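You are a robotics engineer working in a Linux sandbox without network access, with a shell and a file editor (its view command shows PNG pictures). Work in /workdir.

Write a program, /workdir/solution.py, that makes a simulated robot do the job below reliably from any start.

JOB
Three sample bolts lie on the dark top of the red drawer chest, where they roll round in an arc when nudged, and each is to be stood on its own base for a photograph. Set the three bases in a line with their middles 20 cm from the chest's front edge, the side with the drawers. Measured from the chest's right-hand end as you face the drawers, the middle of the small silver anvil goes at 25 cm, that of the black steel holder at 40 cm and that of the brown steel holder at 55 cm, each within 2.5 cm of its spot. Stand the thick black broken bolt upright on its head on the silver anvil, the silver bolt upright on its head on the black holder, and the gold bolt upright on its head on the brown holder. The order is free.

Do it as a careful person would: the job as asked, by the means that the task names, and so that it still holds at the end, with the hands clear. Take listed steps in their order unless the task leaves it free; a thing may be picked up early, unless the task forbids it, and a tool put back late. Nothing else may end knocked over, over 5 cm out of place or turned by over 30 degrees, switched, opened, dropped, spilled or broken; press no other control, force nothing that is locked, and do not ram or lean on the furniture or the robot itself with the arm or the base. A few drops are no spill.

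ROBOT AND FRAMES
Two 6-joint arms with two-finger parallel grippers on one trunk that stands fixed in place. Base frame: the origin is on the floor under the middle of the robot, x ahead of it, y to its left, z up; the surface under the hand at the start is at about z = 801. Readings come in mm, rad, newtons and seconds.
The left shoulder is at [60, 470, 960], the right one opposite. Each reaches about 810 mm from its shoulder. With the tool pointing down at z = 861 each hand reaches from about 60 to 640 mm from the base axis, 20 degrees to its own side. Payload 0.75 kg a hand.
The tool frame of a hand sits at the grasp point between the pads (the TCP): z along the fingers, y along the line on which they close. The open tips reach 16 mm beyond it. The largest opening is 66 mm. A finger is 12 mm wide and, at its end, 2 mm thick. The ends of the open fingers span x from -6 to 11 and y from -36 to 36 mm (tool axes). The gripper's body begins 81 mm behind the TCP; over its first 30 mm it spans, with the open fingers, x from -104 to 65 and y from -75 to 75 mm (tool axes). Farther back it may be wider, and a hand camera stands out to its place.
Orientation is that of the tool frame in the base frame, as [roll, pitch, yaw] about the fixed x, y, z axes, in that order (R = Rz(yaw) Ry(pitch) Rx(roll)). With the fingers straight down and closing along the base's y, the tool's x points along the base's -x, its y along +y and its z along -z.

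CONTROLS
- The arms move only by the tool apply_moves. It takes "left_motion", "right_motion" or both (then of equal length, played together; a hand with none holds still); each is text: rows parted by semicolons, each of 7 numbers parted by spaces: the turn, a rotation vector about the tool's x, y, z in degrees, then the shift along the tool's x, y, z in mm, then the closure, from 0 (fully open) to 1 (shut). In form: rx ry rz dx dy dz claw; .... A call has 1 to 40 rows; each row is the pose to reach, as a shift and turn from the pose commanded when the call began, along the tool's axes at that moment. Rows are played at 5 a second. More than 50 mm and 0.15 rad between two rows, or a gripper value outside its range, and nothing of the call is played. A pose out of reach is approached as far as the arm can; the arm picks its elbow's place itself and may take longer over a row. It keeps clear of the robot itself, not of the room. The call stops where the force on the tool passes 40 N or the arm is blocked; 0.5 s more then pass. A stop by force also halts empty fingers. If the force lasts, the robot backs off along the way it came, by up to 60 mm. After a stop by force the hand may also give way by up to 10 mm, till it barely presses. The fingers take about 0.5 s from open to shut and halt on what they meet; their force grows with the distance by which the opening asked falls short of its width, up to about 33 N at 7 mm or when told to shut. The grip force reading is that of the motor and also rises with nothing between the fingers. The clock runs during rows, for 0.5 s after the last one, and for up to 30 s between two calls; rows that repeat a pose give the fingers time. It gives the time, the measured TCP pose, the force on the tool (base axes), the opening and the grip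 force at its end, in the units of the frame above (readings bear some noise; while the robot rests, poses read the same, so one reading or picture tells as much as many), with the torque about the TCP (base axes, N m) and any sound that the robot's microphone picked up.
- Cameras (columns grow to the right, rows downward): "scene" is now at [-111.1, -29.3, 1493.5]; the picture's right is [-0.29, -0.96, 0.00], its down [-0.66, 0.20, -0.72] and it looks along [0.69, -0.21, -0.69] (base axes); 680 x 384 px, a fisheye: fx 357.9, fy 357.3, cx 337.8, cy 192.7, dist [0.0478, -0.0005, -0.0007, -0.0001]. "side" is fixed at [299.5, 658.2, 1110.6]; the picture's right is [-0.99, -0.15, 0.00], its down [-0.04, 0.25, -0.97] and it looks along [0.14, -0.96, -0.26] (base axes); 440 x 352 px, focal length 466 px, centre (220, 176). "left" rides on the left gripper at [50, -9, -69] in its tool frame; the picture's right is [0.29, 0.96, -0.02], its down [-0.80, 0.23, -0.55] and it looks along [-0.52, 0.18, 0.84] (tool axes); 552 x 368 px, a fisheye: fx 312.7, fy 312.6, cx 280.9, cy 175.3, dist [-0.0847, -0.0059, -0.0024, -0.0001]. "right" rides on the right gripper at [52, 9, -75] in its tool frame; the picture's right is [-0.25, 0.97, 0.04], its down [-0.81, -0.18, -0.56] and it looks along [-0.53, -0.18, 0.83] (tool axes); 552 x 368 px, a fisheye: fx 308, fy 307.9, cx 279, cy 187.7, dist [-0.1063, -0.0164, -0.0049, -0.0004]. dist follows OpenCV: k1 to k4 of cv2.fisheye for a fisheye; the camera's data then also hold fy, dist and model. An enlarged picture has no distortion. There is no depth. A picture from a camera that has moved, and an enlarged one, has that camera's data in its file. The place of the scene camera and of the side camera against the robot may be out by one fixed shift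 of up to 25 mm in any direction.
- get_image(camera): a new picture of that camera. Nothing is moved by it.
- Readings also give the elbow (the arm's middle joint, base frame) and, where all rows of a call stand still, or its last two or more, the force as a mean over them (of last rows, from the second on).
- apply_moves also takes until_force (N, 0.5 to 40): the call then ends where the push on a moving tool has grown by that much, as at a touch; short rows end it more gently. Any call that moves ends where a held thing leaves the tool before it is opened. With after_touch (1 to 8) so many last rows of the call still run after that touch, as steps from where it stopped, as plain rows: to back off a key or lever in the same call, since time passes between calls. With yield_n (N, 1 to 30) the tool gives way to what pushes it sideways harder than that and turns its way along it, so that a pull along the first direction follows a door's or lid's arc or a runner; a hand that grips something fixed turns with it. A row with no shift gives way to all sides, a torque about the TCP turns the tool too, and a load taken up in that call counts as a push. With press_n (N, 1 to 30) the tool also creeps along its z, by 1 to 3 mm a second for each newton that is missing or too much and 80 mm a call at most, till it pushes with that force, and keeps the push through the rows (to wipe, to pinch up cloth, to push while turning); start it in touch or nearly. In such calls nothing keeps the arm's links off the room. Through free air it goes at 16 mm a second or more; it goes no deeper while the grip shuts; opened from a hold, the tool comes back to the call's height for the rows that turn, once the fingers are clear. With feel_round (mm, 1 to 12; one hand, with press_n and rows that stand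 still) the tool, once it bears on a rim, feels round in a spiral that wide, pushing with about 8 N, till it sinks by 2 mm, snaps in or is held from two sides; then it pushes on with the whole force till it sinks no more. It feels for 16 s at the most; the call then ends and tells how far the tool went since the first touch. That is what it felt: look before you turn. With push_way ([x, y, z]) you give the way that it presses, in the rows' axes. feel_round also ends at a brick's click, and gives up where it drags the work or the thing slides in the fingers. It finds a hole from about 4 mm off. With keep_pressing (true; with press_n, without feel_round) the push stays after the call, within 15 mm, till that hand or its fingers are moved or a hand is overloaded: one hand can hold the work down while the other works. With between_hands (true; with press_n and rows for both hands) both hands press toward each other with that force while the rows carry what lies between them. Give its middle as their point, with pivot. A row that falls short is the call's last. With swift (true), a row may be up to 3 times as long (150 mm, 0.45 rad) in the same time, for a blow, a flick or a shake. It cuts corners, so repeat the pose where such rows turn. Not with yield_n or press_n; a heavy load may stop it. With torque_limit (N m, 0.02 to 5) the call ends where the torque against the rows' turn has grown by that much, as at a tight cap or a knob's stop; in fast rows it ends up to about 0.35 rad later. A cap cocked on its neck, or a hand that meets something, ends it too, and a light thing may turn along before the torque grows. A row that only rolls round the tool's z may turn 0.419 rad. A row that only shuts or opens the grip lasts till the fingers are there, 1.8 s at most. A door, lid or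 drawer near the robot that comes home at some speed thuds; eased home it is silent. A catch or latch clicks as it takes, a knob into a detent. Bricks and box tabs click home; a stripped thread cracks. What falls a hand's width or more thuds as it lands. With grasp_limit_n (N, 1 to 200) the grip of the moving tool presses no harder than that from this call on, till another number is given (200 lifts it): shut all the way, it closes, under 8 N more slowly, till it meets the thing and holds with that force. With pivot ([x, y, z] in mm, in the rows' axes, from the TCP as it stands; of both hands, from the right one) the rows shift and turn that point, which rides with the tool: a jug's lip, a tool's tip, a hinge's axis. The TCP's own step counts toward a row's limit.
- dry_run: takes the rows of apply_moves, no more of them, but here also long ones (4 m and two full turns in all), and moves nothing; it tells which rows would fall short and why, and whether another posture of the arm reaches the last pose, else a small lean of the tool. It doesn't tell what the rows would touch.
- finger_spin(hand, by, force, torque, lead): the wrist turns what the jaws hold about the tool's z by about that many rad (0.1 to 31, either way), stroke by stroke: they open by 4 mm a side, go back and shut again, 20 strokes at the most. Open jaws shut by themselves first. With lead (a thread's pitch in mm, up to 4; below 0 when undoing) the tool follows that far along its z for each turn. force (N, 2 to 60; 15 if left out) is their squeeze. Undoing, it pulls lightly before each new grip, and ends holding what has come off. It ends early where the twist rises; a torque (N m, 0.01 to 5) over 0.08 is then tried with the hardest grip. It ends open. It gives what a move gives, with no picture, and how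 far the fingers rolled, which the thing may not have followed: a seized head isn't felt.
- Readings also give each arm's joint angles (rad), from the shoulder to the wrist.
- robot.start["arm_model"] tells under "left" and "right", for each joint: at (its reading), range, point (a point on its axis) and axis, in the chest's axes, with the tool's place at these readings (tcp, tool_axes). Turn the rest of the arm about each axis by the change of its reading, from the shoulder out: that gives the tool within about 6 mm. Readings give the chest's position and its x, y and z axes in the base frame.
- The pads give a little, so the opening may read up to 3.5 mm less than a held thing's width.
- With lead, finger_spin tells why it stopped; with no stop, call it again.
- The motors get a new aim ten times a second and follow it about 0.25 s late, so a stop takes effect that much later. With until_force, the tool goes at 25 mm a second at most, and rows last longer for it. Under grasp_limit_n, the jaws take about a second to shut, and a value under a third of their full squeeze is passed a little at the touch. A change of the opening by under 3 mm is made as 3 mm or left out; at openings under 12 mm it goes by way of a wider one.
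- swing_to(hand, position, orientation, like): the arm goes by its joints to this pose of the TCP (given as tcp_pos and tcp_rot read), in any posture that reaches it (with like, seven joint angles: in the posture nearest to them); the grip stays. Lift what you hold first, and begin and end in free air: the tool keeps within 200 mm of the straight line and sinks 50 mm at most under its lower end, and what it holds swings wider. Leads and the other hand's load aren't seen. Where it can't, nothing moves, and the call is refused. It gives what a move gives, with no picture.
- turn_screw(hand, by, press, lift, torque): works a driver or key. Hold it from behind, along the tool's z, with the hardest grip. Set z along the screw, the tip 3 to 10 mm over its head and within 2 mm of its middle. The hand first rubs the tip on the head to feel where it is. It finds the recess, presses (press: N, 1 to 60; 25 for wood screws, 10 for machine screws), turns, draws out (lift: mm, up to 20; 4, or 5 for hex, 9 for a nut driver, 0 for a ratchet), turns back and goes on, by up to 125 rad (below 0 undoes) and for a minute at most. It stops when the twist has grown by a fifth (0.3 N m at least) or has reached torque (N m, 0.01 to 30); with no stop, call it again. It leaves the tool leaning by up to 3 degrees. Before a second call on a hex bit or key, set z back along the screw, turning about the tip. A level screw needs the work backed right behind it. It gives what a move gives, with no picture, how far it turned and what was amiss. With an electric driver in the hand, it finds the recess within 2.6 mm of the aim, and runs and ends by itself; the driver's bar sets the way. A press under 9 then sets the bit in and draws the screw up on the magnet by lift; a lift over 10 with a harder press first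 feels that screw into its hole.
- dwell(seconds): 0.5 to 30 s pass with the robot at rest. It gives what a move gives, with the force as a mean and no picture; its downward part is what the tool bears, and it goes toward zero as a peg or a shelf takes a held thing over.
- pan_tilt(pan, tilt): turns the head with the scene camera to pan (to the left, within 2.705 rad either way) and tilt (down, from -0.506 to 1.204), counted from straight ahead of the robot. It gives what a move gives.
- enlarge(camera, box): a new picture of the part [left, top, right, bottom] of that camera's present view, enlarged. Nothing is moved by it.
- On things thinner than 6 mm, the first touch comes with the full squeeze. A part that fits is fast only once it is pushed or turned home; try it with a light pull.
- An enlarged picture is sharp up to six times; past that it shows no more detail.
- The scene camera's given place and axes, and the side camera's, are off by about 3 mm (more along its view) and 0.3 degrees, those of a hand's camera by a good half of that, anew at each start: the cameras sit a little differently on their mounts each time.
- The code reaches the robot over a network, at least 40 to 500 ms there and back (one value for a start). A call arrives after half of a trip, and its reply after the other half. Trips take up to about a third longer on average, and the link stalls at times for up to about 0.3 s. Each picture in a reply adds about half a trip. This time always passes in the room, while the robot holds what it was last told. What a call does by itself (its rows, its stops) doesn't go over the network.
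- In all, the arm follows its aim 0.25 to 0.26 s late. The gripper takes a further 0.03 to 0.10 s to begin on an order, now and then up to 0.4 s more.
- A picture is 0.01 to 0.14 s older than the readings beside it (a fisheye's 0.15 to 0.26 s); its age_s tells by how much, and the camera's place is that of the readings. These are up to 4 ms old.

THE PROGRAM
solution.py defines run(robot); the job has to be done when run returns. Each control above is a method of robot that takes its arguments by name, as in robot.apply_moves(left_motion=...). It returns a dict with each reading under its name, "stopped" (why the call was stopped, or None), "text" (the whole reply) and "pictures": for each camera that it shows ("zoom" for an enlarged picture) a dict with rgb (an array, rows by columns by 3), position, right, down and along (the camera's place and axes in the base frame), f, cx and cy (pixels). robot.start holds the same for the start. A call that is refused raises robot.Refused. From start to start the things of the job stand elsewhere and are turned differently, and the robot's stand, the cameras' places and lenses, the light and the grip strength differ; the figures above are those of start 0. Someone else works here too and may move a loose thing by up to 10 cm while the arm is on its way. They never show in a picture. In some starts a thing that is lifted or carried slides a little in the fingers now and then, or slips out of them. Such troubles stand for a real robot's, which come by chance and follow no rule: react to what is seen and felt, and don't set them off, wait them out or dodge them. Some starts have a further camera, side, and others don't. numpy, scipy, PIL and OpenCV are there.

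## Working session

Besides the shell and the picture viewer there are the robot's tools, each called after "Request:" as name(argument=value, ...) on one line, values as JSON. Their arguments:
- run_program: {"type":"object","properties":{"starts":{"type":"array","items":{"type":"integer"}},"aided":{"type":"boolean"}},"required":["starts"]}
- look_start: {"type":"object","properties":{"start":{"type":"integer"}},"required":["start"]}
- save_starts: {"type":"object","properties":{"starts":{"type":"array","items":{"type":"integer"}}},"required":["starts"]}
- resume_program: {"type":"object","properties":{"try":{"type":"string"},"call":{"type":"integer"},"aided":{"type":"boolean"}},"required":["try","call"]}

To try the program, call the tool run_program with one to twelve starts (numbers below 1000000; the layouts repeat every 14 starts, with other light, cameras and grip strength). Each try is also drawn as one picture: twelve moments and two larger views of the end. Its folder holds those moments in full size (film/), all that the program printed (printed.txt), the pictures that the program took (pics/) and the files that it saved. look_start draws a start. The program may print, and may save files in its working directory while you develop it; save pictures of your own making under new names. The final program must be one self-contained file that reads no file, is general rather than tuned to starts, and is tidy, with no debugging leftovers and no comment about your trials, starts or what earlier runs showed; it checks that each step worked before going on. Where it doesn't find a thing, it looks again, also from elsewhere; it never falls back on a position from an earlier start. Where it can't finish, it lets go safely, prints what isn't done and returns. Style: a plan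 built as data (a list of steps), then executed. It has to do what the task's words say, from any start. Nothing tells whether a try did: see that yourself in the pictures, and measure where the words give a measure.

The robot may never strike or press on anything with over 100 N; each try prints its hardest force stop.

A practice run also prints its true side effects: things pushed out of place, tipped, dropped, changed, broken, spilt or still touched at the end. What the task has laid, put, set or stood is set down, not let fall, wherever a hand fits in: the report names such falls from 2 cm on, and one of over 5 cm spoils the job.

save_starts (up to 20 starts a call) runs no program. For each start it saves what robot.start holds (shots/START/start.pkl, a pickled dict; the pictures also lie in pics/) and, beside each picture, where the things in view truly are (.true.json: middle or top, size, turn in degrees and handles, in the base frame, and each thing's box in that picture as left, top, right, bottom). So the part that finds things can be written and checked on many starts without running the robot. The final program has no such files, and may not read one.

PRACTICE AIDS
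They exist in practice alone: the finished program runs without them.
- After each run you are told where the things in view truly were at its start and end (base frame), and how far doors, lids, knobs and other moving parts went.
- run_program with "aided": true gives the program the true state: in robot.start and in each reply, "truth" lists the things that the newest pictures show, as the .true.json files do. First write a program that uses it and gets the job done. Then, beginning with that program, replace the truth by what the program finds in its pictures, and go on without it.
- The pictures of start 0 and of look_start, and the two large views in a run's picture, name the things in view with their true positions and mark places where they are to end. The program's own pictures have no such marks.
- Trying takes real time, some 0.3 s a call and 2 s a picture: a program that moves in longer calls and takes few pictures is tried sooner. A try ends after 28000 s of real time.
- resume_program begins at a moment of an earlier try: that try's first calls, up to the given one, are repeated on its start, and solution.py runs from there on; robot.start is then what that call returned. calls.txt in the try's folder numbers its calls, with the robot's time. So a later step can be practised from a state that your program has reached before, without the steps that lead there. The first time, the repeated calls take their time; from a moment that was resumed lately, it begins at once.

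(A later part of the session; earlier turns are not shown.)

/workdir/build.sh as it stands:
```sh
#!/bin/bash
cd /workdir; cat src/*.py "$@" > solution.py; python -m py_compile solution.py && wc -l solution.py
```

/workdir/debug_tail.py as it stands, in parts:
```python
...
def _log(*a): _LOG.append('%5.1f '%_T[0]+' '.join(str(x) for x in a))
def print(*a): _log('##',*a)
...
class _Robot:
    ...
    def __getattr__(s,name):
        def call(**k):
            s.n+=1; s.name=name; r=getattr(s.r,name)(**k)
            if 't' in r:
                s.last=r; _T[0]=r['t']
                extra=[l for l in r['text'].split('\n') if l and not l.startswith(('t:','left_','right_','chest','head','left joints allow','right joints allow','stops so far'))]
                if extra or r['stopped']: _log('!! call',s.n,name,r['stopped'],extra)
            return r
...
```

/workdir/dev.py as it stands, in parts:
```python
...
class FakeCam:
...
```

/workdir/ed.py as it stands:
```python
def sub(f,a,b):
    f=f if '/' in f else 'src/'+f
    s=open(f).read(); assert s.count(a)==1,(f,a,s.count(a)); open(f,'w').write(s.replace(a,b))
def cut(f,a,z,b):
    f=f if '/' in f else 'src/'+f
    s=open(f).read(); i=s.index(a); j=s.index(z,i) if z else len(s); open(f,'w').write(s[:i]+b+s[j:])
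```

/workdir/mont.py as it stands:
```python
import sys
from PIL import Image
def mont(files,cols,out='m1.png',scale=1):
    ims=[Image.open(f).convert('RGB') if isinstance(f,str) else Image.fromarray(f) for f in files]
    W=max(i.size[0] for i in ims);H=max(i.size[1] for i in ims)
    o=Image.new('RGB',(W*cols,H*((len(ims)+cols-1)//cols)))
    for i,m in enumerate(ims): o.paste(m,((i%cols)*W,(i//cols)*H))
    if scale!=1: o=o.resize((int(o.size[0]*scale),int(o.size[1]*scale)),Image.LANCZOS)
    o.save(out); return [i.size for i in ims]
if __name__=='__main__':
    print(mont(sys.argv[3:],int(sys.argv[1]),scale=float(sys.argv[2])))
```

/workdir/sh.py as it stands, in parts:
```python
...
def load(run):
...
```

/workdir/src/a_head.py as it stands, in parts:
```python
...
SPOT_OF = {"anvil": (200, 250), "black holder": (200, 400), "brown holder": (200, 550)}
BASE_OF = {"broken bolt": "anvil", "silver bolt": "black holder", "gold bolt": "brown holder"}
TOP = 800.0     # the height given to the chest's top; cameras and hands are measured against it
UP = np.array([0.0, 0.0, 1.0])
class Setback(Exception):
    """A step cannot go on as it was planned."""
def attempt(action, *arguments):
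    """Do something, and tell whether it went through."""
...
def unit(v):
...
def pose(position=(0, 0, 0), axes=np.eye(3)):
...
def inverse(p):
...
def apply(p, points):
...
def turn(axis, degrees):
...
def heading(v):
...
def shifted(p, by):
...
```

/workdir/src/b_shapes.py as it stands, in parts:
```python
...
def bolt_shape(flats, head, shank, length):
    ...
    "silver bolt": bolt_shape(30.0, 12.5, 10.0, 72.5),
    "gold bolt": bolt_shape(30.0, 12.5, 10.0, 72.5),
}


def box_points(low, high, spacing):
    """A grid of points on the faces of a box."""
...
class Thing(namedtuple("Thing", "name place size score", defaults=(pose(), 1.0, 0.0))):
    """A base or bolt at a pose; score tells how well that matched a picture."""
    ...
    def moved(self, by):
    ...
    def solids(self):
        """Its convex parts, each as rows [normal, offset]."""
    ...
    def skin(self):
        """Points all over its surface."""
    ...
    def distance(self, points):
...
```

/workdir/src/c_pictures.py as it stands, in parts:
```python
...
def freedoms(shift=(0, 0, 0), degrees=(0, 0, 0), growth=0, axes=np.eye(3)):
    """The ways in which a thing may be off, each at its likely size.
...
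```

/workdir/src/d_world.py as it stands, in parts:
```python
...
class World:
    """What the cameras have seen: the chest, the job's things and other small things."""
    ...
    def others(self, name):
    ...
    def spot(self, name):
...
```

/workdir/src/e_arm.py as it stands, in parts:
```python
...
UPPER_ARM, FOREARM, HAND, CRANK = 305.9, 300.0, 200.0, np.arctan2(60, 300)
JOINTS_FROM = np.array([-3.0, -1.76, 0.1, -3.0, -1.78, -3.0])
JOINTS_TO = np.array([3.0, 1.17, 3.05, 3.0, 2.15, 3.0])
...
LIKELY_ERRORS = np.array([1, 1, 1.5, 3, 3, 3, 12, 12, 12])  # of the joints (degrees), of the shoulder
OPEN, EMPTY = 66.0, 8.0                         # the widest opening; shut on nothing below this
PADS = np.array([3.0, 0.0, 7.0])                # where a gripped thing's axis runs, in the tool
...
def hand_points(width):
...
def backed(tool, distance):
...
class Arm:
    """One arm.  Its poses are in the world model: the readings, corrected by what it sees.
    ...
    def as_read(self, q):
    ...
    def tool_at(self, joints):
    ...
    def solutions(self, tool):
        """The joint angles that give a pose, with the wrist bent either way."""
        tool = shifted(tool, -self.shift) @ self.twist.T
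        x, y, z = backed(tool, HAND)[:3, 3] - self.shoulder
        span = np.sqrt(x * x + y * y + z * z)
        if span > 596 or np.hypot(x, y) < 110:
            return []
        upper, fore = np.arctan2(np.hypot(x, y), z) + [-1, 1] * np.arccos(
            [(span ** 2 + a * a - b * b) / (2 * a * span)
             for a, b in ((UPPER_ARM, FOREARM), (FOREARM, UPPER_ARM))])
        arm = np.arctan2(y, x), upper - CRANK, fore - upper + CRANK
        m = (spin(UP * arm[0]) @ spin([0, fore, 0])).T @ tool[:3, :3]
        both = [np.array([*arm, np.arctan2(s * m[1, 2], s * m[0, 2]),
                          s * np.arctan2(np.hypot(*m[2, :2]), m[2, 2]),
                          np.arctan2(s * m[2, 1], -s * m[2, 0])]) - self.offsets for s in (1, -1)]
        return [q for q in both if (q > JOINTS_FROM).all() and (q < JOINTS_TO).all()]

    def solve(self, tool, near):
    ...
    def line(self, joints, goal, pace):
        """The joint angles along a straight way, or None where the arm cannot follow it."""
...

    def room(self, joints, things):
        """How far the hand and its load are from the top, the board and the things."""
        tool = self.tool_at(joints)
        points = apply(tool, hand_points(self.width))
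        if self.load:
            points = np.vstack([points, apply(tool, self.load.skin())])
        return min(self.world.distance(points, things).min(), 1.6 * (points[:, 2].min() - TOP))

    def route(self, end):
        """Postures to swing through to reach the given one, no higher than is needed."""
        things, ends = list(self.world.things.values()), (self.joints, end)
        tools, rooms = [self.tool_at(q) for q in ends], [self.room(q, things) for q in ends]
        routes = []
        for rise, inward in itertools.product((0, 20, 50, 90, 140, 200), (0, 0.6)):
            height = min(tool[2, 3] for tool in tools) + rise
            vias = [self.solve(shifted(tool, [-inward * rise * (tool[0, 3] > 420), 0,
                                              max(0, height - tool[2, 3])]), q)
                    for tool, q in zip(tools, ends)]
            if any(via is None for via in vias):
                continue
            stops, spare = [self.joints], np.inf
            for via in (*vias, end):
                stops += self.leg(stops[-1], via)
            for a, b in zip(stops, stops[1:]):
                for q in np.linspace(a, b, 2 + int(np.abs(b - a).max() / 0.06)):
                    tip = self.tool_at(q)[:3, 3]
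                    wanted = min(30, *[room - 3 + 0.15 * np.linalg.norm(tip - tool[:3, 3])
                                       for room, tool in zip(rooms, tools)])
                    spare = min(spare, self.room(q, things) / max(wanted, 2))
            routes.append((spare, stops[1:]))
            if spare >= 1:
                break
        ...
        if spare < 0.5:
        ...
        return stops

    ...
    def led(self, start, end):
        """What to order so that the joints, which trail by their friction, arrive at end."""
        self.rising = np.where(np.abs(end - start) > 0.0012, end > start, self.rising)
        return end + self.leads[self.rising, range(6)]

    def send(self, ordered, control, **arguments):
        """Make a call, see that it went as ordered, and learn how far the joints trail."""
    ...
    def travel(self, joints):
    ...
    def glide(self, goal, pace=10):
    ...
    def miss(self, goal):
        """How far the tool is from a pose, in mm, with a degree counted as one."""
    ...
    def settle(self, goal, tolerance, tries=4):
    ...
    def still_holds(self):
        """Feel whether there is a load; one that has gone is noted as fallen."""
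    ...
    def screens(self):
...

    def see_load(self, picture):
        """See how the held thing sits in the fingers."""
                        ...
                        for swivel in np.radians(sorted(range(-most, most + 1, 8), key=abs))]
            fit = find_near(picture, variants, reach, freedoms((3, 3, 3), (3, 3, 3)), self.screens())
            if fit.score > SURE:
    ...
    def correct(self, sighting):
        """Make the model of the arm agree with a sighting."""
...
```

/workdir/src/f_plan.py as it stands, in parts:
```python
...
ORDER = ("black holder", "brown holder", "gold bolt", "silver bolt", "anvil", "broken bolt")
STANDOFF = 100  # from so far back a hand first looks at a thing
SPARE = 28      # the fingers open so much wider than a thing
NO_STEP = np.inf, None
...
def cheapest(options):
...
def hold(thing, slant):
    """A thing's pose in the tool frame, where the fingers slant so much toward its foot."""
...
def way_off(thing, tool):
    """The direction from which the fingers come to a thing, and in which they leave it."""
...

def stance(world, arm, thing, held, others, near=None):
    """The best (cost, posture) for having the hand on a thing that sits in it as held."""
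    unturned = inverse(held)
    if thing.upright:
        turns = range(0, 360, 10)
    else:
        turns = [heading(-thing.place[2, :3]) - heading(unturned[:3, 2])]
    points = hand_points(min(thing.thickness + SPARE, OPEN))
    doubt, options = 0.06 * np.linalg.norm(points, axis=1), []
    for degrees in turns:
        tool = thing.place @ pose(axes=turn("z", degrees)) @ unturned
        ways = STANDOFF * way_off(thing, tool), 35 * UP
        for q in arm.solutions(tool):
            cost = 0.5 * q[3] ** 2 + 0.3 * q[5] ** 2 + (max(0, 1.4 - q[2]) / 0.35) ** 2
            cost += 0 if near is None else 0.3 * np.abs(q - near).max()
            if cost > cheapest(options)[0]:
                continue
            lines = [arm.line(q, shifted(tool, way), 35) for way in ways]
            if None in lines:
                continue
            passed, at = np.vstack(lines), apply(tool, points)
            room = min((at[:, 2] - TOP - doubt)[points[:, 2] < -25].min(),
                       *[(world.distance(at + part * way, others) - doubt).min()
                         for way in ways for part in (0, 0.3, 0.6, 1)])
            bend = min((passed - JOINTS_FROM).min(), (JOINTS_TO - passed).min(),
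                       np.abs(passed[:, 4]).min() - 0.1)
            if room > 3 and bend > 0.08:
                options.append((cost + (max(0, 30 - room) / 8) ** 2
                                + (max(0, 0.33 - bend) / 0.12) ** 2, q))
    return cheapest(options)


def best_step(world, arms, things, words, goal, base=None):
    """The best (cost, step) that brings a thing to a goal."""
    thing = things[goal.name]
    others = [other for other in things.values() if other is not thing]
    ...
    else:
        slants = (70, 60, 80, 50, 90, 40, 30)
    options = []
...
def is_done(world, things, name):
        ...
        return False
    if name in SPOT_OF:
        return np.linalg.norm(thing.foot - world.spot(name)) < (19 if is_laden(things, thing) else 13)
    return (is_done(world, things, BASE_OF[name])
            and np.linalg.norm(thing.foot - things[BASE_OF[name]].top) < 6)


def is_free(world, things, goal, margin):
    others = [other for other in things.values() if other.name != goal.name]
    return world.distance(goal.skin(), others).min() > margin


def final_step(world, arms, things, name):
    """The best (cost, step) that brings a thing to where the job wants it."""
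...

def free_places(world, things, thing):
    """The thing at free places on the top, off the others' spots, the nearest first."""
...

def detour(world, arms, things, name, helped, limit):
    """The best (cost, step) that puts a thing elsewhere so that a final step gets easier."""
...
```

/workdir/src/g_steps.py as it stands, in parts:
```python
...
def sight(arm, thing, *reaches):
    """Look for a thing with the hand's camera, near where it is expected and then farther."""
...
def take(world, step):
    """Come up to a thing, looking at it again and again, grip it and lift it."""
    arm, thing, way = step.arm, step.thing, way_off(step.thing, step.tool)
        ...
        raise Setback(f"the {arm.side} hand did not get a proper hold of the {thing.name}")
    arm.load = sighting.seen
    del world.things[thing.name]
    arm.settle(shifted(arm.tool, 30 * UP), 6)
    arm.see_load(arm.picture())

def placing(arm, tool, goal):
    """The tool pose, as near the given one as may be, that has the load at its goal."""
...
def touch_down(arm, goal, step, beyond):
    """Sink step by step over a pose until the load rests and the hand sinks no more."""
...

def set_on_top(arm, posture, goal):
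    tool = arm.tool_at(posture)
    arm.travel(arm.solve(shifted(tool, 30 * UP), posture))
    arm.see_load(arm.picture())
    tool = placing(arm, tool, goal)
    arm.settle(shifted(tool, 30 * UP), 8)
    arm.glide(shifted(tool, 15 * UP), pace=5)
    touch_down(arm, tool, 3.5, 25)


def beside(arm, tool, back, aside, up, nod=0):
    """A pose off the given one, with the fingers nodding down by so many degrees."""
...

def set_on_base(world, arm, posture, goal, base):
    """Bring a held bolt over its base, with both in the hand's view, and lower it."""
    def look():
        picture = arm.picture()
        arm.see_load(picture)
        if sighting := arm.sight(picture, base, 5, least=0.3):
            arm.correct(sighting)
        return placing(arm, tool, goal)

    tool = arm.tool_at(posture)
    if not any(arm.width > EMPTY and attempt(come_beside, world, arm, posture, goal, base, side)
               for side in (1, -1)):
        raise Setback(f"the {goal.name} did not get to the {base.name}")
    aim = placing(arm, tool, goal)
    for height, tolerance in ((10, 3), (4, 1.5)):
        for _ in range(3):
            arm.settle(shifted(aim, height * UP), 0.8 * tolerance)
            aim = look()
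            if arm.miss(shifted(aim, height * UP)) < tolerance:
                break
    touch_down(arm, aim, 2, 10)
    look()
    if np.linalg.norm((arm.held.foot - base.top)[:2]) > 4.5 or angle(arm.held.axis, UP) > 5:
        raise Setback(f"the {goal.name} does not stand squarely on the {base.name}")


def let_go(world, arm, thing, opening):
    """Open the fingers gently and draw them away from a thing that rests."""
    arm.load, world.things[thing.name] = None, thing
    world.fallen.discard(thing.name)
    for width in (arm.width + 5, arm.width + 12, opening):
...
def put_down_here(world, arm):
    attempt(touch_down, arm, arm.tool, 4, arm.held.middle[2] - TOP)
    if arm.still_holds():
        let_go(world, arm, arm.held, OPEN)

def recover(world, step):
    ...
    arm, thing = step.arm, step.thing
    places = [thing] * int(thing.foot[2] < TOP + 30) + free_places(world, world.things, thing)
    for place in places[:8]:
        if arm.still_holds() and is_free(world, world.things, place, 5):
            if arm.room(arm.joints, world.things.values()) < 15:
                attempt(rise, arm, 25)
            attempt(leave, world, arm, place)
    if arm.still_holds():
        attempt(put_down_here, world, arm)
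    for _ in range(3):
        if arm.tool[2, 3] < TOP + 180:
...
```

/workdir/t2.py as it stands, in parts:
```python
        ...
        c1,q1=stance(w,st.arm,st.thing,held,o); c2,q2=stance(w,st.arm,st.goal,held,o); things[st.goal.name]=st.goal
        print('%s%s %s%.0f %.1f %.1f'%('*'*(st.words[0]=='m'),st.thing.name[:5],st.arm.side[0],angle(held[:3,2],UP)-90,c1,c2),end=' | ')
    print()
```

```bash
cd /workdir && cp -r src old/src_009 && python - <<'E'
from ed import *
# masses
sub('b_shapes.py','''    "gold bolt": bolt_shape(30.0, 12.5, 10.0, 72.5),
}
''','''    "gold bolt": bolt_shape(30.0, 12.5, 10.0, 72.5),
}
KILOS = {"anvil": 0.25, "black holder": 0.38, "brown holder": 0.42,
         "broken bolt": 0.37, "silver bolt": 0.22, "gold bolt": 0.22}
''')
sub('e_arm.py','''JOINTS_FROM = np.array([-3.0, -1.76, 0.1, -3.0, -1.78, -3.0])''','''JOINTS_FROM = np.array([-3.0, -1.76, 0.5, -3.0, -1.78, -3.0])''')
sub('e_arm.py','if span > 596 or','if span > 600 or')
sub('e_arm.py','''OPEN, EMPTY = 66.0''','''ARM_KILOS, HAND_KILOS = 0.81, 0.38              # as if they hung at the wrist and at the fingertips
MOST_MOMENT = 930.0                             # kg mm that the shoulder can lift
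OPEN, EMPTY = 66.0''')
cut('e_arm.py','    def room(self','    def route(self','''    def strain(self, joints, thing):
        """The share of the shoulder's strength that it takes to lift a thing in a posture."""
        tool = self.as_read(joints)
        tip, wrist = [np.linalg.norm((p[:3, 3] - self.shoulder)[:2])
                      for p in (tool, backed(tool, HAND))]
        kilos = HAND_KILOS + KILOS[thing.name] * thing.size ** 3
        return (ARM_KILOS * wrist + kilos * tip) / MOST_MOMENT

    def points(self, joints):
        """Points all over the hand and its load."""
        parts = [hand_points(self.width)] + ([self.load.skin()] if self.load else [])
        return apply(self.tool_at(joints), np.vstack(parts))

    def room(self, joints, things):
        """How far the hand and its load are from the top, the board and the things."""
        points = self.points(joints)
        return min(self.world.distance(points, things).min(), 1.6 * (points[:, 2].min() - TOP))

''')
sub('e_arm.py','def see_load(self, picture):','def see_load(self, picture, screens=()):')
sub('e_arm.py','freedoms((3, 3, 3), (3, 3, 3)), self.screens())','freedoms((3, 3, 3), (3, 3, 3)), screens)')
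sub('f_plan.py','''            cost += 0 if near is None''','''            cost += (max(0, arm.strain(q, thing) - 0.87) / 0.07) ** 2
            cost += 0 if near is None''')
sub('/workdir/t2.py',"'%s%s %s%.0f %.1f %.1f'","'%s%s %s%.0f %.1f %.1f (%.0f %.0f)'")
sub('/workdir/t2.py',"-90,c1,c2)","-90,c1,c2,100*st.arm.strain(q1,st.thing),100*st.arm.strain(q2,st.thing))")
E
python t2.py
```

```text
0 1.9: black r60 0.9 0.0 (93 83) | brown l50 1.5 1.1 (94 91) | gold  l15 0.1 2.3 (71 72) | silve r15 0.1 1.9 (66 65) | anvil r50 1.3 1.6 (71 69) | broke r20 0.0 0.4 (66 60) | 
1 7.1: black r60 1.3 0.0 (95 86) | brown l50 3.1 4.8 (99 102) | gold  l15 1.7 2.3 (81 81) | silve r15 0.1 2.0 (69 67) | anvil r70 0.0 0.0 (72 70) | broke r15 0.0 0.3 (72 64) | 
2 1.2: black r50 2.1 0.9 (96 86) | brown l70 0.0 0.0 (78 88) | gold  l15 0.1 2.3 (64 64) | silve r15 0.1 2.0 (69 69) | anvil r70 0.0 0.0 (67 71) | broke r15 0.0 0.4 (66 63) | 
3 15.0: black r70 0.3 0.0 (91 78) | *brown l60 3.6 0.4 (100 92) | brown r60 0.1 1.7 (90 96) | gold  l15 2.8 2.4 (82 83) | silve r15 0.1 2.1 (57 56) | anvil r70 0.0 0.0 (57 55) | broke r20 0.0 0.7 (59 53) | 
4 37.3: black r60 1.8 0.0 (96 83) | silve r15 0.1 2.0 (66 65) | anvil r40 1.6 1.0 (70 61) | broke r20 0.0 0.4 (68 61) | brown l50 14.5 6.1 (109 104) | *gold  l-10 0.2 0.1 (78 61) | gold  l15 0.0 2.3 (69 83) | 
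5 6.7: black r60 0.0 0.0 (87 81) | brown l50 6.0 1.4 (97 94) | gold  l15 0.5 2.3 (77 77) | silve r15 0.1 1.9 (67 65) | anvil r60 1.9 0.5 (74 67) | broke r20 0.0 0.5 (69 61) | 
6 1.4: black r60 2.0 0.1 (96 79) | brown l60 0.0 1.8 (85 96) | gold  l15 0.2 2.3 (75 76) | silve r15 0.1 1.9 (63 62) | anvil r70 0.0 0.0 (61 63) | broke r20 0.0 0.6 (64 58) | 
7 29.1: brown l60 0.0 1.0 (88 94) | gold  l15 0.2 2.3 (75 74) | anvil r70 0.0 0.0 (74 76) | broke r15 0.0 0.3 (76 71) | 
8 1.9: black r60 0.1 0.1 (89 78) | brown l60 0.1 0.4 (89 91) | gold  l15 0.1 2.2 (72 73) | silve r15 0.1 1.9 (64 63) | anvil r40 1.9 1.0 (67 58) | broke r20 0.0 0.6 (64 58) | 
9 5.2: black r50 5.9 1.2 (103 93) | brown l60 0.6 1.1 (90 94) | gold  l15 0.1 2.3 (73 73) | silve r15 0.4 2.0 (77 75) | anvil r70 0.0 0.0 (70 74) | broke r20 0.1 0.3 (80 73) | 
10 37.3: brown l60 0.0 1.4 (86 95) | gold  l15 0.1 2.3 (71 73) | anvil r70 0.0 0.0 (74 71) | broke r20 0.0 0.4 (76 67) | black r40 21.8 2.5 (109 89) | *silve r-30 0.5 0.7 (58 59) | silve r15 0.1 2.0 (71 68) | 
11 35.7: brown l50 1.9 2.1 (95 96) | gold  l15 0.6 2.3 (78 77) | anvil r70 0.0 0.1 (62 65) | broke r20 0.0 0.3 (68 62) | black r40 20.8 2.4 (106 88) | *silve r-30 0.8 0.9 (57 60) | silve r15 0.2 2.0 (69 67) | 
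12 1.9: black r60 1.6 0.0 (95 86) | brown l50 3.4 0.8 (92 88) | gold  l15 0.1 2.2 (72 72) | silve r15 0.1 1.9 (71 70) | anvil r50 1.2 1.5 (72 70) | broke r20 0.0 0.3 (71 65) | 
13 9.5: black r40 5.0 1.9 (99 75) | brown l50 2.4 2.3 (97 97) | gold  l15 0.5 2.3 (77 77) | silve r15 0.1 2.0 (62 61) | anvil r70 0.0 0.0 (61 59) | broke r20 0.0 0.6 (62 57) | 
17 55.6: black r70 0.4 0.0 (91 80) | silve r15 0.1 2.0 (59 58) | anvil r70 0.0 0.0 (60 58) | broke r20 0.0 0.7 (62 56) | *brown l50 4.3 1.4 (101 93) | brown r60 0.2 2.2 (90 97) | *gold  l-10 0.3 0.1 (79 62) | gold  l15 0.1 2.4 (69 86) | 
```

```bash
cd /workdir && cat > t13.py <<'E'
from dev import *
W=pickle.load(open('worlds.pkl','rb')); r=FakeCam(0)
for s,(c,t,cl) in W.items():
    w=World(r); w.chest=c; w.clutter=cl; w.things={a[0]:Thing(*a) for a in t}; arms=[Arm(r,w,h) for h in('left','right')]
    print(s,'chest',c[:2,3].round(),'%.0f'%heading(c[:3,0]),*['%s %s %d'%(n[:5],apply(inverse(c),x.middle)[:2].round().astype(int),min(np.linalg.norm((x.middle-a.shoulder)[:2]) for a in arms)) for n,x in sorted(w.things.items())],'spot',[int(np.linalg.norm((w.spot('brown holder')-a.shoulder)[:2])) for a in arms],[apply(inverse(c),p)[:2].astype(int).tolist() for p in cl])
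    if s in (4,7,10,11):
        th=w.things['brown holder' if s==4 else 'black holder']; a=arms[s!=4]
        for sl in (60,50,45,40,35,30):
            cst,q=stance(w,a,th,hold(th,sl),w.others(th.name))
            if q is not None: print('    ',sl,'%.1f'%cst,q,'%.2f'%a.strain(q,th))
E
python t13.py
```

```text
0 chest [ 270. -509.] 0 anvil [294 157] 517 black [268 418] 610 broke [139 101] 354 brown [296 630] 613 gold  [136 705] 440 silve [116 282] 405 spot [592, 655] [[348, 241]]
1 chest [ 322. -552.] 1 anvil [240 111] 501 black [159 531] 612 broke [137 100] 397 brown [288 688] 634 gold  [134 697] 504 silve [113 279] 421 spot [653, 654] [[152, 949], [321, 217]]
2 chest [ 275. -468.] 3 anvil [235  41] 451 black [295 395] 640 broke [138 101] 364 brown [189 619] 484 gold  [135 699] 391 silve [114 280] 426 spot [541, 682] [[309, 229], [348, 390]]
3 chest [ 221. -575.] -6 anvil [248  77] 418 black [168 534] 559 broke [139 100] 309 brown [253 689] 614 gold  [135 700] 513 silve [115 280] 343 spot [662, 591] [[235, 948], [328, 247]]
4 chest [ 280. -548.] -4 anvil [302  40] 527 black [234 482] 621 broke [139  99] 365 brown [302 630] 699 gold  [135 697] 523 silve [115 278] 402 spot [666, 646] [[185, 949], [262, 157], [349, 9]]
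     50 14.5 [-0.65  0.98  0.89  0.15  0.59 -0.22] 1.09
     45 11.3 [-0.66  0.94  1.01  0.23  0.42 -0.3 ] 1.08
     40 12.2 [-0.71  0.94  1.06  0.74  0.41 -0.94] 1.08
     35 15.2 [-0.71  0.92  1.14  1.11  0.33 -1.3 ] 1.07
     30 20.5 [-0.72  0.92  1.2  -1.58 -0.32  1.39] 1.06
5 chest [ 287. -530.] -1 anvil [287  46] 514 black [186 465] 581 broke [140  99] 369 brown [318 695] 633 gold  [135 697] 479 silve [115 278] 407 spot [626, 652] [[317, 9], [323, 187]]
6 chest [ 260. -535.] -1 anvil [229  83] 430 black [271 478] 629 broke [138 100] 340 brown [232 687] 549 gold  [135 699] 465 silve [114 280] 383 spot [615, 632] [[349, 221]]
7 chest [ 340. -488.] 2 anvil [232  46] 511 black [274 525] 679 broke [138 100] 422 brown [253 678] 571 gold  [135 700] 461 silve [115 280] 466 spot [607, 706] [[227, 949], [273, 145]]
     35 19.4 [ 0.73  1.07  0.83  0.47  0.33 -0.56] 1.08
     30 23.5 [ 0.84  1.07  0.89 -1.01  0.28  1.13] 1.08
8 chest [ 259. -522.] -0 anvil [307  89] 507 black [171 517] 595 broke [138 100] 340 brown [270 648] 585 gold  [135 701] 446 silve [114 281] 388 spot [598, 638] [[235, 948], [299, 244], [349, 71]]
9 chest [ 353. -483.] 4 anvil [197 183] 509 black [250 439] 674 broke [138 100] 433 brown [277 698] 567 gold  [135 698] 448 silve [114 279] 473 spot [595, 711] [[187, 949], [319, 242]]
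10 chest [ 343. -527.] 7 anvil [240 186] 523 black [306 517] 692 broke [137 100] 411 brown [198 617] 545 gold  [135 700] 441 silve [114 279] 432 spot [598, 661] [[327, 240]]
     45 18.2 [ 0.76  1.03  0.81 -0.07  0.52  0.1 ] 1.10
     40 15.2 [ 0.81  1.01  0.9  -0.52  0.43  0.65] 1.09
     35 16.1 [ 0.81  0.99  0.99 -0.82  0.31  0.95] 1.08
     30 20.9 [ 0.82  0.98  1.07 -1.32  0.25  1.45] 1.07
11 chest [ 274. -508.] -3 anvil [213 169] 451 black [293 520] 708 broke [139 100] 361 brown [282 688] 613 gold  [135 699] 480 silve [115 279] 415 spot [623, 668] [[227, 948], [348, 221], [348, 522]]
     50 14.7 [ 0.76  1.03  0.77 -0.22  0.67  0.34] 1.08
     45 10.7 [ 0.72  0.97  0.94  0.    0.45 -0.  ] 1.06
     40 10.4 [ 0.77  0.95  1.02 -0.51  0.35  0.63] 1.06
     35 13.6 [ 0.82  0.97  1.03 -1.03  0.43  1.26] 1.05
     30 17.9 [ 0.83  0.96  1.1  -1.38  0.4   1.61] 1.05
12 chest [ 295. -487.] 1 anvil [295 120] 539 black [183 493] 619 broke [138 100] 381 brown [315 673] 610 gold  [134 699] 442 silve [114 279] 434 spot [589, 685] [[275, 251]]
13 chest [ 242. -533.] -3 anvil [242 183] 447 black [309 484] 657 broke [138  99] 327 brown [295 670] 626 gold  [134 697] 477 silve [114 278] 376 spot [624, 630] [[177, 949], [327, 243]]
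17 chest [ 243. -583.] -5 anvil [247  77] 440 black [167 531] 564 broke [138  99] 331 brown [252 685] 635 gold  [134 696] 533 silve [114 278] 357 spot [680, 600] [[155, 948], [329, 246]]
```

```bash
cd /workdir && python - <<'E'
from ed import *
cut('e_arm.py','    def strain(self','    def route(self','''    def haul(self, joints, thing):
        """How much nearer than in this posture a thing must be for the shoulder to lift it."""
        tool, kilos = self.as_read(joints), HAND_KILOS + KILOS[thing.name] * thing.size ** 3
        tip, wrist = [(self.shoulder - p[:3, 3]) * [1, 1, 0] for p in (tool, backed(tool, HAND))]
        moment = ARM_KILOS * np.linalg.norm(wrist) + kilos * tip @ unit(wrist)
        return unit(wrist) * max(0, moment - MOST_MOMENT) / (ARM_KILOS + kilos)

    def room(self, joints, things):
        """How far the hand and its load are from the top, the board and the things."""
        tool = self.tool_at(joints)
        points = apply(tool, hand_points(self.width))
        if self.load:
            points = np.vstack([points, apply(tool, self.load.skin())])
        return min(self.world.distance(points, things).min(), 1.6 * (points[:, 2].min() - TOP))

''')
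sub('e_arm.py','MOST_MOMENT = 930.0                             # kg mm that the shoulder can lift','MOST_MOMENT = 880.0                             # kg mm that the shoulder lifts with ease')
sub('e_arm.py','''end > start, self.rising)
''','''end > start, self.rising)
        if self.load and np.linalg.norm(self.haul(end, self.load)) > 25:
            self.rising[1] = 1      # an overtaxed shoulder can only give way
''')
cut('f_plan.py','def stance(','def best_step(','''def stance(world, arm, thing, held, others, near=None):
    """The best (cost, posture) for having the hand on a thing that sits in it as held."""
    unturned = inverse(held)
    if thing.upright:
        turns = range(0, 360, 10)
    else:
        turns = [heading(-thing.place[2, :3]) - heading(unturned[:3, 2])]
    postures = [(0.5 * q[3] ** 2 + 0.3 * q[5] ** 2 + (max(0, 1.4 - q[2]) / 0.3) ** 2
                 + (0 if near is None else 0.3 * np.abs(q - near).max()), q) for degrees in turns
                for q in arm.solutions(thing.place @ pose(axes=turn("z", degrees)) @ unturned)]
    points = hand_points(min(thing.thickness + SPARE, OPEN))
    doubt, options = 0.06 * np.linalg.norm(points, axis=1), []
    for cost, q in sorted(postures, key=lambda option: option[0]):
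        if cost > cheapest(options)[0]:
            break
        tool, haul = arm.tool_at(q), arm.haul(q, thing)
        ways = STANDOFF * way_off(thing, tool), haul, haul + 35 * UP
        lines = [arm.line(q, shifted(tool, way), 35) for way in ways]
        if None in lines:
            continue
        passed, at = np.vstack(lines), apply(tool, points)
        room = min((at[:, 2] - TOP - doubt)[points[:, 2] < -25].min(),
                   *[(world.distance(at + part * way, others) - doubt).min()
                     for way in ways if way.any() for part in (0, 0.3, 0.6, 1)],
                   *[2 * world.distance(thing.skin() + part * haul, others).min() - 10
                     for part in (0.3, 0.6, 1) if haul.any()])
        bend = min((passed - JOINTS_FROM).min(), (JOINTS_TO - passed).min(),
                   np.abs(passed[:, 4]).min() - 0.1)
        if room > 3 and bend > 0.08:
            options.append((cost + np.linalg.norm(haul) / 30 + (max(0, 30 - room) / 8) ** 2
                            + (max(0, 0.33 - bend) / 0.12) ** 2, q))
    return cheapest(options)


''')
sub('f_plan.py','(70, 60, 80, 50, 90, 40, 30)','(70, 60, 80, 50, 45, 90, 40, 35, 30)')
sub('/workdir/t2.py',"100*st.arm.strain(q1,st.thing),100*st.arm.strain(q2,st.thing)","np.linalg.norm(st.arm.haul(q1,st.thing)),np.linalg.norm(st.arm.haul(q2,st.thing))")
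E
python t2.py | sed 's/ (0 0)//g'
```

```text
0 1.9: black r60 0.1 0.0 | brown l50 0.5 0.7 | gold  l15 0.1 2.3 | silve r15 0.1 1.9 | anvil r50 1.3 1.6 | broke r20 0.0 0.4 | 
1 14.6: black r60 0.1 0.0 (2 0) | brown l50 1.9 2.4 (23 44) | gold  l15 2.2 2.3 | silve r15 0.1 2.0 | anvil r70 0.0 0.0 | broke r15 0.0 0.3 | 
2 1.3: black r50 0.9 0.9 (10 0) | brown l70 0.0 0.0 | gold  l15 0.1 2.3 | silve r15 0.1 2.0 | anvil r70 0.0 0.0 | broke r15 0.0 0.4 | 
3 18.8: black r70 0.0 0.0 | *brown l60 1.2 0.0 (31 0) | brown r60 0.0 0.3 (0 8) | *gold  l-10 0.2 0.1 | gold  l15 0.1 2.4 | silve r15 0.1 2.1 | anvil r70 0.0 0.0 | broke r20 0.0 0.7 | 
4 62.7: black r60 0.5 0.0 (8 0) | silve r15 0.1 2.0 | anvil r50 2.1 1.6 | broke r20 0.0 0.4 | *gold  l-10 0.2 0.0 | brown l45 6.2 3.1 (80 50) | *gold  l-10 0.0 0.1 | gold  l15 0.0 2.3 | 
5 10.3: black r60 0.0 0.0 | brown l45 2.9 1.0 (4 0) | gold  l15 0.6 2.3 | silve r15 0.1 1.9 | anvil r60 1.9 0.5 | broke r20 0.0 0.5 | 
6 1.0: black r60 0.7 0.1 (9 0) | brown l60 0.0 0.4 (0 8) | gold  l15 0.3 2.3 | silve r15 0.1 1.9 | anvil r70 0.0 0.0 | broke r20 0.0 0.6 | 
7 8.3: *black l50 2.8 0.3 (38 0) | black r60 0.0 0.0 | brown l60 0.0 0.0 | gold  l15 0.2 2.3 | silve r15 0.3 1.9 | anvil r70 0.0 0.0 | broke r15 0.0 0.3 | 
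8 1.7: black r60 0.0 0.1 | brown l60 0.0 0.0 | gold  l15 0.1 2.2 | silve r15 0.1 1.9 | anvil r45 2.0 1.3 | broke r20 0.0 0.6 | 
9 1.4: black r50 3.1 0.5 (50 0) | brown l60 0.3 0.0 | gold  l15 0.1 2.3 | silve r15 0.6 2.0 | anvil r70 0.0 0.0 | broke r20 0.1 0.3 | 
10 83.8: brown l60 0.0 0.1 (0 4) | gold  l15 0.1 2.3 | anvil r70 0.0 0.0 | broke r20 0.0 0.4 | black r35 15.1 4.3 (81 0) | *silve r-30 0.5 0.7 | silve r15 0.1 2.0 | 
11 9.5: black r45 6.8 1.4 (71 0) | brown l50 0.6 0.7 (0 9) | gold  l15 0.8 2.3 | silve r15 0.1 2.0 | anvil r70 0.0 0.0 | broke r20 0.0 0.3 | 
12 1.8: black r60 0.5 0.0 | brown l45 1.4 1.4 | gold  l15 0.1 2.2 | silve r15 0.1 1.9 | anvil r50 1.2 1.5 | broke r20 0.0 0.3 | 
13 8.8: black r45 2.7 1.6 (29 0) | brown l50 1.2 0.8 (13 12) | gold  l15 0.6 2.3 | silve r15 0.1 2.0 | anvil r70 0.0 0.0 | broke r20 0.0 0.6 | 
17 19.6: black r70 0.0 0.0 | *brown l60 4.5 0.0 (54 0) | brown r60 0.0 0.5 (0 15) | *gold  l-10 0.3 0.1 | gold  l15 0.1 2.4 | silve r15 0.1 2.0 | anvil r70 0.0 0.0 | broke r20 0.0 0.7 | 
```

```bash
cd /workdir && python - <<'E'
from ed import *
cut('f_plan.py','def detour(',None,'''def detour(world, arms, things, mover, name, limit):
    """The best (cost, steps) that put one thing elsewhere, so that a final step gets easier."""
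    least = 3
    if mover != name:
        least += final_step(world, arms, {n: t for n, t in things.items() if n != mover}, name)[0]
    options = [(limit, None)]
    for goal in free_places(world, things, things[mover])[:16]:
        if least + 0.5 >= cheapest(options)[0]:
            break
        cost, step = best_step(world, arms, things, f"move the {mover} to a handier place", goal)
        if cost + least < cheapest(options)[0]:
            more, last = final_step(world, arms, {**things, mover: goal}, name)
            options.append((cost + 3 + more, [step, last]))
    return cheapest(options[1:])


def next_steps(world, arms, things):
    """The steps for the first open task that is easy enough, or else for the easiest."""
    names = [name for name in ORDER if name in things and not is_done(world, things, name)
             and (name in SPOT_OF or is_done(world, things, BASE_OF[name]))]
    options = [NO_STEP]
    for name in names:
        cost, step = final_step(world, arms, things, name)
        options.append((cost, [step]))
        for mover in sorted(things, key=lambda other: other != name):
            extra = 12 * is_done(world, things, mover)
            if cheapest(options)[0] > 5 + extra:
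                cost, steps = detour(world, arms, things, mover, name, cheapest(options)[0] - extra)
                options.append((cost + extra, steps))
        if cheapest(options)[0] < 14:
            break
    return cheapest(options)[1]


def make_plan(world, arms):
    """The list of steps that leads from what is seen now to the finished job."""
    things, plan = dict(world.things), []
    while len(plan) < 14 and (steps := next_steps(world, arms, things)):
        plan += steps
        things.update((step.goal.name, step.goal) for step in steps)
    return plan
''')
cut('f_plan.py','    if name in SPOT_OF:\n        goal = thing.at','def free_places','''    if name in SPOT_OF:
        goal = thing.at(pose(world.spot(name)))
        if is_free(world, things, goal, 12):
            return best_step(world, arms, things, f"set the {name} on its spot", goal)
    elif is_done(world, things, BASE_OF[name]):
        base = things[BASE_OF[name]]
        return best_step(world, arms, things, f"stand the {name} on the {base.name}",
                         thing.at(pose(base.top)), base.name)
    return NO_STEP


''')
E
python t2.py | sed 's/ (0 0)//g'
```

```text
0 1.7: black r60 0.1 0.0 | brown l50 0.5 0.7 | gold  l15 0.1 2.3 | silve r15 0.1 1.9 | anvil r50 1.3 1.6 | broke r20 0.0 0.4 | 
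1 15.6: black r60 0.1 0.0 (2 0) | brown l50 1.9 2.4 (23 44) | gold  l15 2.2 2.3 | silve r15 0.1 2.0 | anvil r70 0.0 0.0 | broke r15 0.0 0.3 | 
2 1.2: black r50 0.9 0.9 (10 0) | brown l70 0.0 0.0 | gold  l15 0.1 2.3 | silve r15 0.1 2.0 | anvil r70 0.0 0.0 | broke r15 0.0 0.4 | 
3 17.8: black r70 0.0 0.0 | *brown l60 1.2 0.0 (31 0) | brown r60 0.0 0.3 (0 8) | *gold  l-10 0.2 0.1 | gold  l15 0.1 2.4 | silve r15 0.1 2.1 | anvil r70 0.0 0.0 | broke r20 0.0 0.7 | 
4 12.5: black r60 0.5 0.0 (8 0) | *gold  l-10 0.2 0.1 | brown l45 6.2 3.1 (80 50) | gold  l15 1.1 2.3 | silve r15 0.1 2.0 | anvil r50 2.1 1.6 | broke r20 0.0 0.4 | 
5 12.2: black r60 0.0 0.0 | brown l45 2.9 1.0 (4 0) | gold  l15 0.6 2.3 | silve r15 0.1 1.9 | anvil r60 1.9 0.5 | broke r20 0.0 0.5 | 
6 0.9: black r60 0.7 0.1 (9 0) | brown l60 0.0 0.4 (0 8) | gold  l15 0.3 2.3 | silve r15 0.1 1.9 | anvil r70 0.0 0.0 | broke r20 0.0 0.6 | 
7 10.5: *black l50 2.8 0.3 (38 0) | black r60 0.0 0.0 | brown l60 0.0 0.0 | gold  l15 0.2 2.3 | silve r15 0.3 1.9 | anvil r70 0.0 0.0 | broke r15 0.0 0.3 | 
8 1.6: black r60 0.0 0.1 | brown l60 0.0 0.0 | gold  l15 0.1 2.2 | silve r15 0.1 1.9 | anvil r45 2.0 1.3 | broke r20 0.0 0.6 | 
9 1.4: black r50 3.1 0.5 (50 0) | brown l60 0.3 0.0 | gold  l15 0.1 2.3 | silve r15 0.6 2.0 | anvil r70 0.0 0.0 | broke r20 0.1 0.3 | 
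10 75.3: brown l60 0.0 0.1 (0 4) | gold  l15 0.1 2.3 | anvil r70 0.0 0.0 | broke r20 0.0 0.4 | black r35 15.1 4.3 (81 0) | *silve r-30 0.5 0.7 | silve r15 0.1 2.0 | 
11 12.0: black r45 6.8 1.4 (71 0) | brown l50 0.6 0.7 (0 9) | gold  l15 0.8 2.3 | silve r15 0.1 2.0 | anvil r70 0.0 0.0 | broke r20 0.0 0.3 | 
12 1.7: black r60 0.5 0.0 | brown l45 1.4 1.4 | gold  l15 0.1 2.2 | silve r15 0.1 1.9 | anvil r50 1.2 1.5 | broke r20 0.0 0.3 | 
13 10.9: black r45 2.7 1.6 (29 0) | brown l50 1.2 0.8 (13 12) | gold  l15 0.6 2.3 | silve r15 0.1 2.0 | anvil r70 0.0 0.0 | broke r20 0.0 0.6 | 
17 22.7: black r70 0.0 0.0 | *brown l60 4.5 0.0 (54 0) | brown r60 0.0 0.5 (0 15) | *gold  l-10 0.3 0.1 | gold  l15 0.1 2.4 | silve r15 0.1 2.0 | anvil r70 0.0 0.0 | broke r20 0.0 0.7 | 
```

```bash
cd /workdir && python - <<'E'
from ed import *
sub('f_plan.py','cheapest(options)[0] < 14','cheapest(options)[0] < 25')
sub('g_steps.py','''    arm.load = sighting.seen
    del world.things[thing.name]
    arm.settle(shifted(arm.tool, 30 * UP), 6)
''','''    nearer = shifted(arm.tool, arm.haul(arm.joints, thing))
    for _ in range(3):
        attempt(arm.settle, nearer, 12, 1)
    arm.load = sighting.seen
    del world.things[thing.name]
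    arm.settle(shifted(arm.tool, 30 * UP), 6)
''')
sub('g_steps.py','''"""Come up to a thing, looking at it again and again, grip it and lift it."""''','''"""Come up to a thing, looking again and again; grip it, draw it nearer if need be, lift it."""''')
cut('g_steps.py','def set_on_top','def beside','''def set_on_top(arm, posture, goal):
    tool, hover = arm.tool_at(posture), arm.haul(posture, goal) + 30 * UP
    arm.travel(arm.solve(shifted(tool, hover), posture))
    arm.see_load(arm.picture())
    tool = placing(arm, tool, goal)
    arm.settle(shifted(tool, hover), 8)
    arm.glide(shifted(tool, 15 * UP), pace=5)
    touch_down(arm, tool, 3.5, 25)


''')
cut('g_steps.py','def set_on_base','def let_go','''def set_on_base(world, arm, posture, goal, base):
    """Bring a held bolt over its base, with both in the hand's view, and lower it."""
    def look():
        picture = arm.picture()
        arm.see_load(picture, base.moved(3 * UP).solids())
        if sighting := arm.sight(picture, base, 5, least=0.3):
            arm.correct(sighting)
        return placing(arm, tool, goal)

    tool = arm.tool_at(posture)
    if not any(arm.width > EMPTY and attempt(come_beside, world, arm, posture, goal, base, side)
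               for side in (1, -1)):
        raise Setback(f"the {goal.name} did not get to the {base.name}")
    aim = placing(arm, tool, goal)
    for _ in range(3):
        for height, tolerance in ((10, 3), (4, 1.5)):
            for _ in range(3):
                arm.settle(shifted(aim, height * UP), 0.8 * tolerance)
                aim = look()
                if arm.miss(shifted(aim, height * UP)) < tolerance:
                    break
        touch_down(arm, aim, 2, 10)
        aim = look()
        off = [np.linalg.norm((point - base.top)[:2]) for point in (arm.held.foot, arm.held.middle)]
        if max(off) < min(base.thickness / 4, 6):
            return
    raise Setback(f"the {goal.name} does not stand squarely on the {base.name}")


''')
cut('g_steps.py','    places = [thing] * int','    if arm.still_holds():\n        attempt(put_down_here','''    places = [thing] * int(thing.foot[2] < TOP + 30) + free_places(world, world.things, thing)
    handy = (place for place in places if arm.load and is_free(world, world.things, place, 5)
             and stance(world, arm, place, arm.load.place, world.things.values())[0] < 15)
    for place in itertools.islice(handy, 3):
        if arm.still_holds():
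            if arm.room(arm.joints, world.things.values()) < 15:
                attempt(rise, arm, 25)
            attempt(leave, world, arm, place)
''')
sub('/workdir/debug_tail.py','''            s.n+=1; s.name=name; r=getattr(s.r,name)(**k)
''','''            s.n+=1; s.name=name
            try: r=getattr(s.r,name)(**k)
            except s.Refused as e: s.n-=1; _log('!! refused',name,{a:np.round(v,2).tolist() if isinstance(v,list) else v for a,v in k.items()}); raise
''')
E
./build.sh debug_tail.py; (python sim.py > sim.out 2>&1 &) ; sleep 200; cat sim.out
```

```text
1517 solution.py
0 2.3 sink 6 46 {'black': 30, 'brown': 30, 'gold ': 52, 'silve': 60, 'anvil': 30, 'broke': 57}
1 15.0 sink 6 44 {'black': 30, 'brown': 30, 'gold ': 52, 'silve': 60, 'anvil': 30, 'broke': 58}
2 1.9 sink 5 45 {'black': 30, 'brown': 30, 'gold ': 52, 'silve': 60, 'anvil': 30, 'broke': 60}
3 17.9 sink 6 53 {'black': 30, 'brown': 50, 'gold ': 53, 'silve': 62, 'anvil': 30, 'broke': 55}
4 13.1 sink 6 49 {'black': 30, 'gold ': 52, 'brown': 30, 'silve': 60, 'anvil': 30, 'broke': 59}
5 13.5 sink 6 48 {'black': 30, 'brown': 30, 'gold ': 51, 'silve': 58, 'anvil': 30, 'broke': 60}
6 1.8 sink 6 43 {'black': 30, 'brown': 30, 'gold ': 51, 'silve': 59, 'anvil': 30, 'broke': 57}
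7 11.7 sink 5 49 {'black': 30, 'brown': 30, 'gold ': 51, 'silve': 59, 'anvil': 30, 'broke': 58}
8 2.5 sink 6 46 {'black': 30, 'brown': 30, 'gold ': 50, 'silve': 58, 'anvil': 30, 'broke': 59}
9 2.2 sink 5 43 {'black': 30, 'brown': 30, 'gold ': 52, 'silve': 60, 'anvil': 30, 'broke': 54}
10 16.2 sink 7 45 {'black': 30, 'brown': 30, 'gold ': 52, 'silve': 61, 'anvil': 30, 'broke': 56}
11 13.8 sink 5 45 {'black': 30, 'brown': 30, 'gold ': 52, 'silve': 60, 'anvil': 30, 'broke': 54}
12 2.8 sink 5 49 {'black': 30, 'brown': 30, 'gold ': 50, 'silve': 58, 'anvil': 30, 'broke': 55}
13 13.1 sink 6 46 {'black': 30, 'brown': 30, 'gold ': 52, 'silve': 60, 'anvil': 30, 'broke': 55}
17 25.6 sink 6 52 {'black': 30, 'brown': 50, 'gold ': 53, 'silve': 61, 'anvil': 30, 'broke': 55}
```

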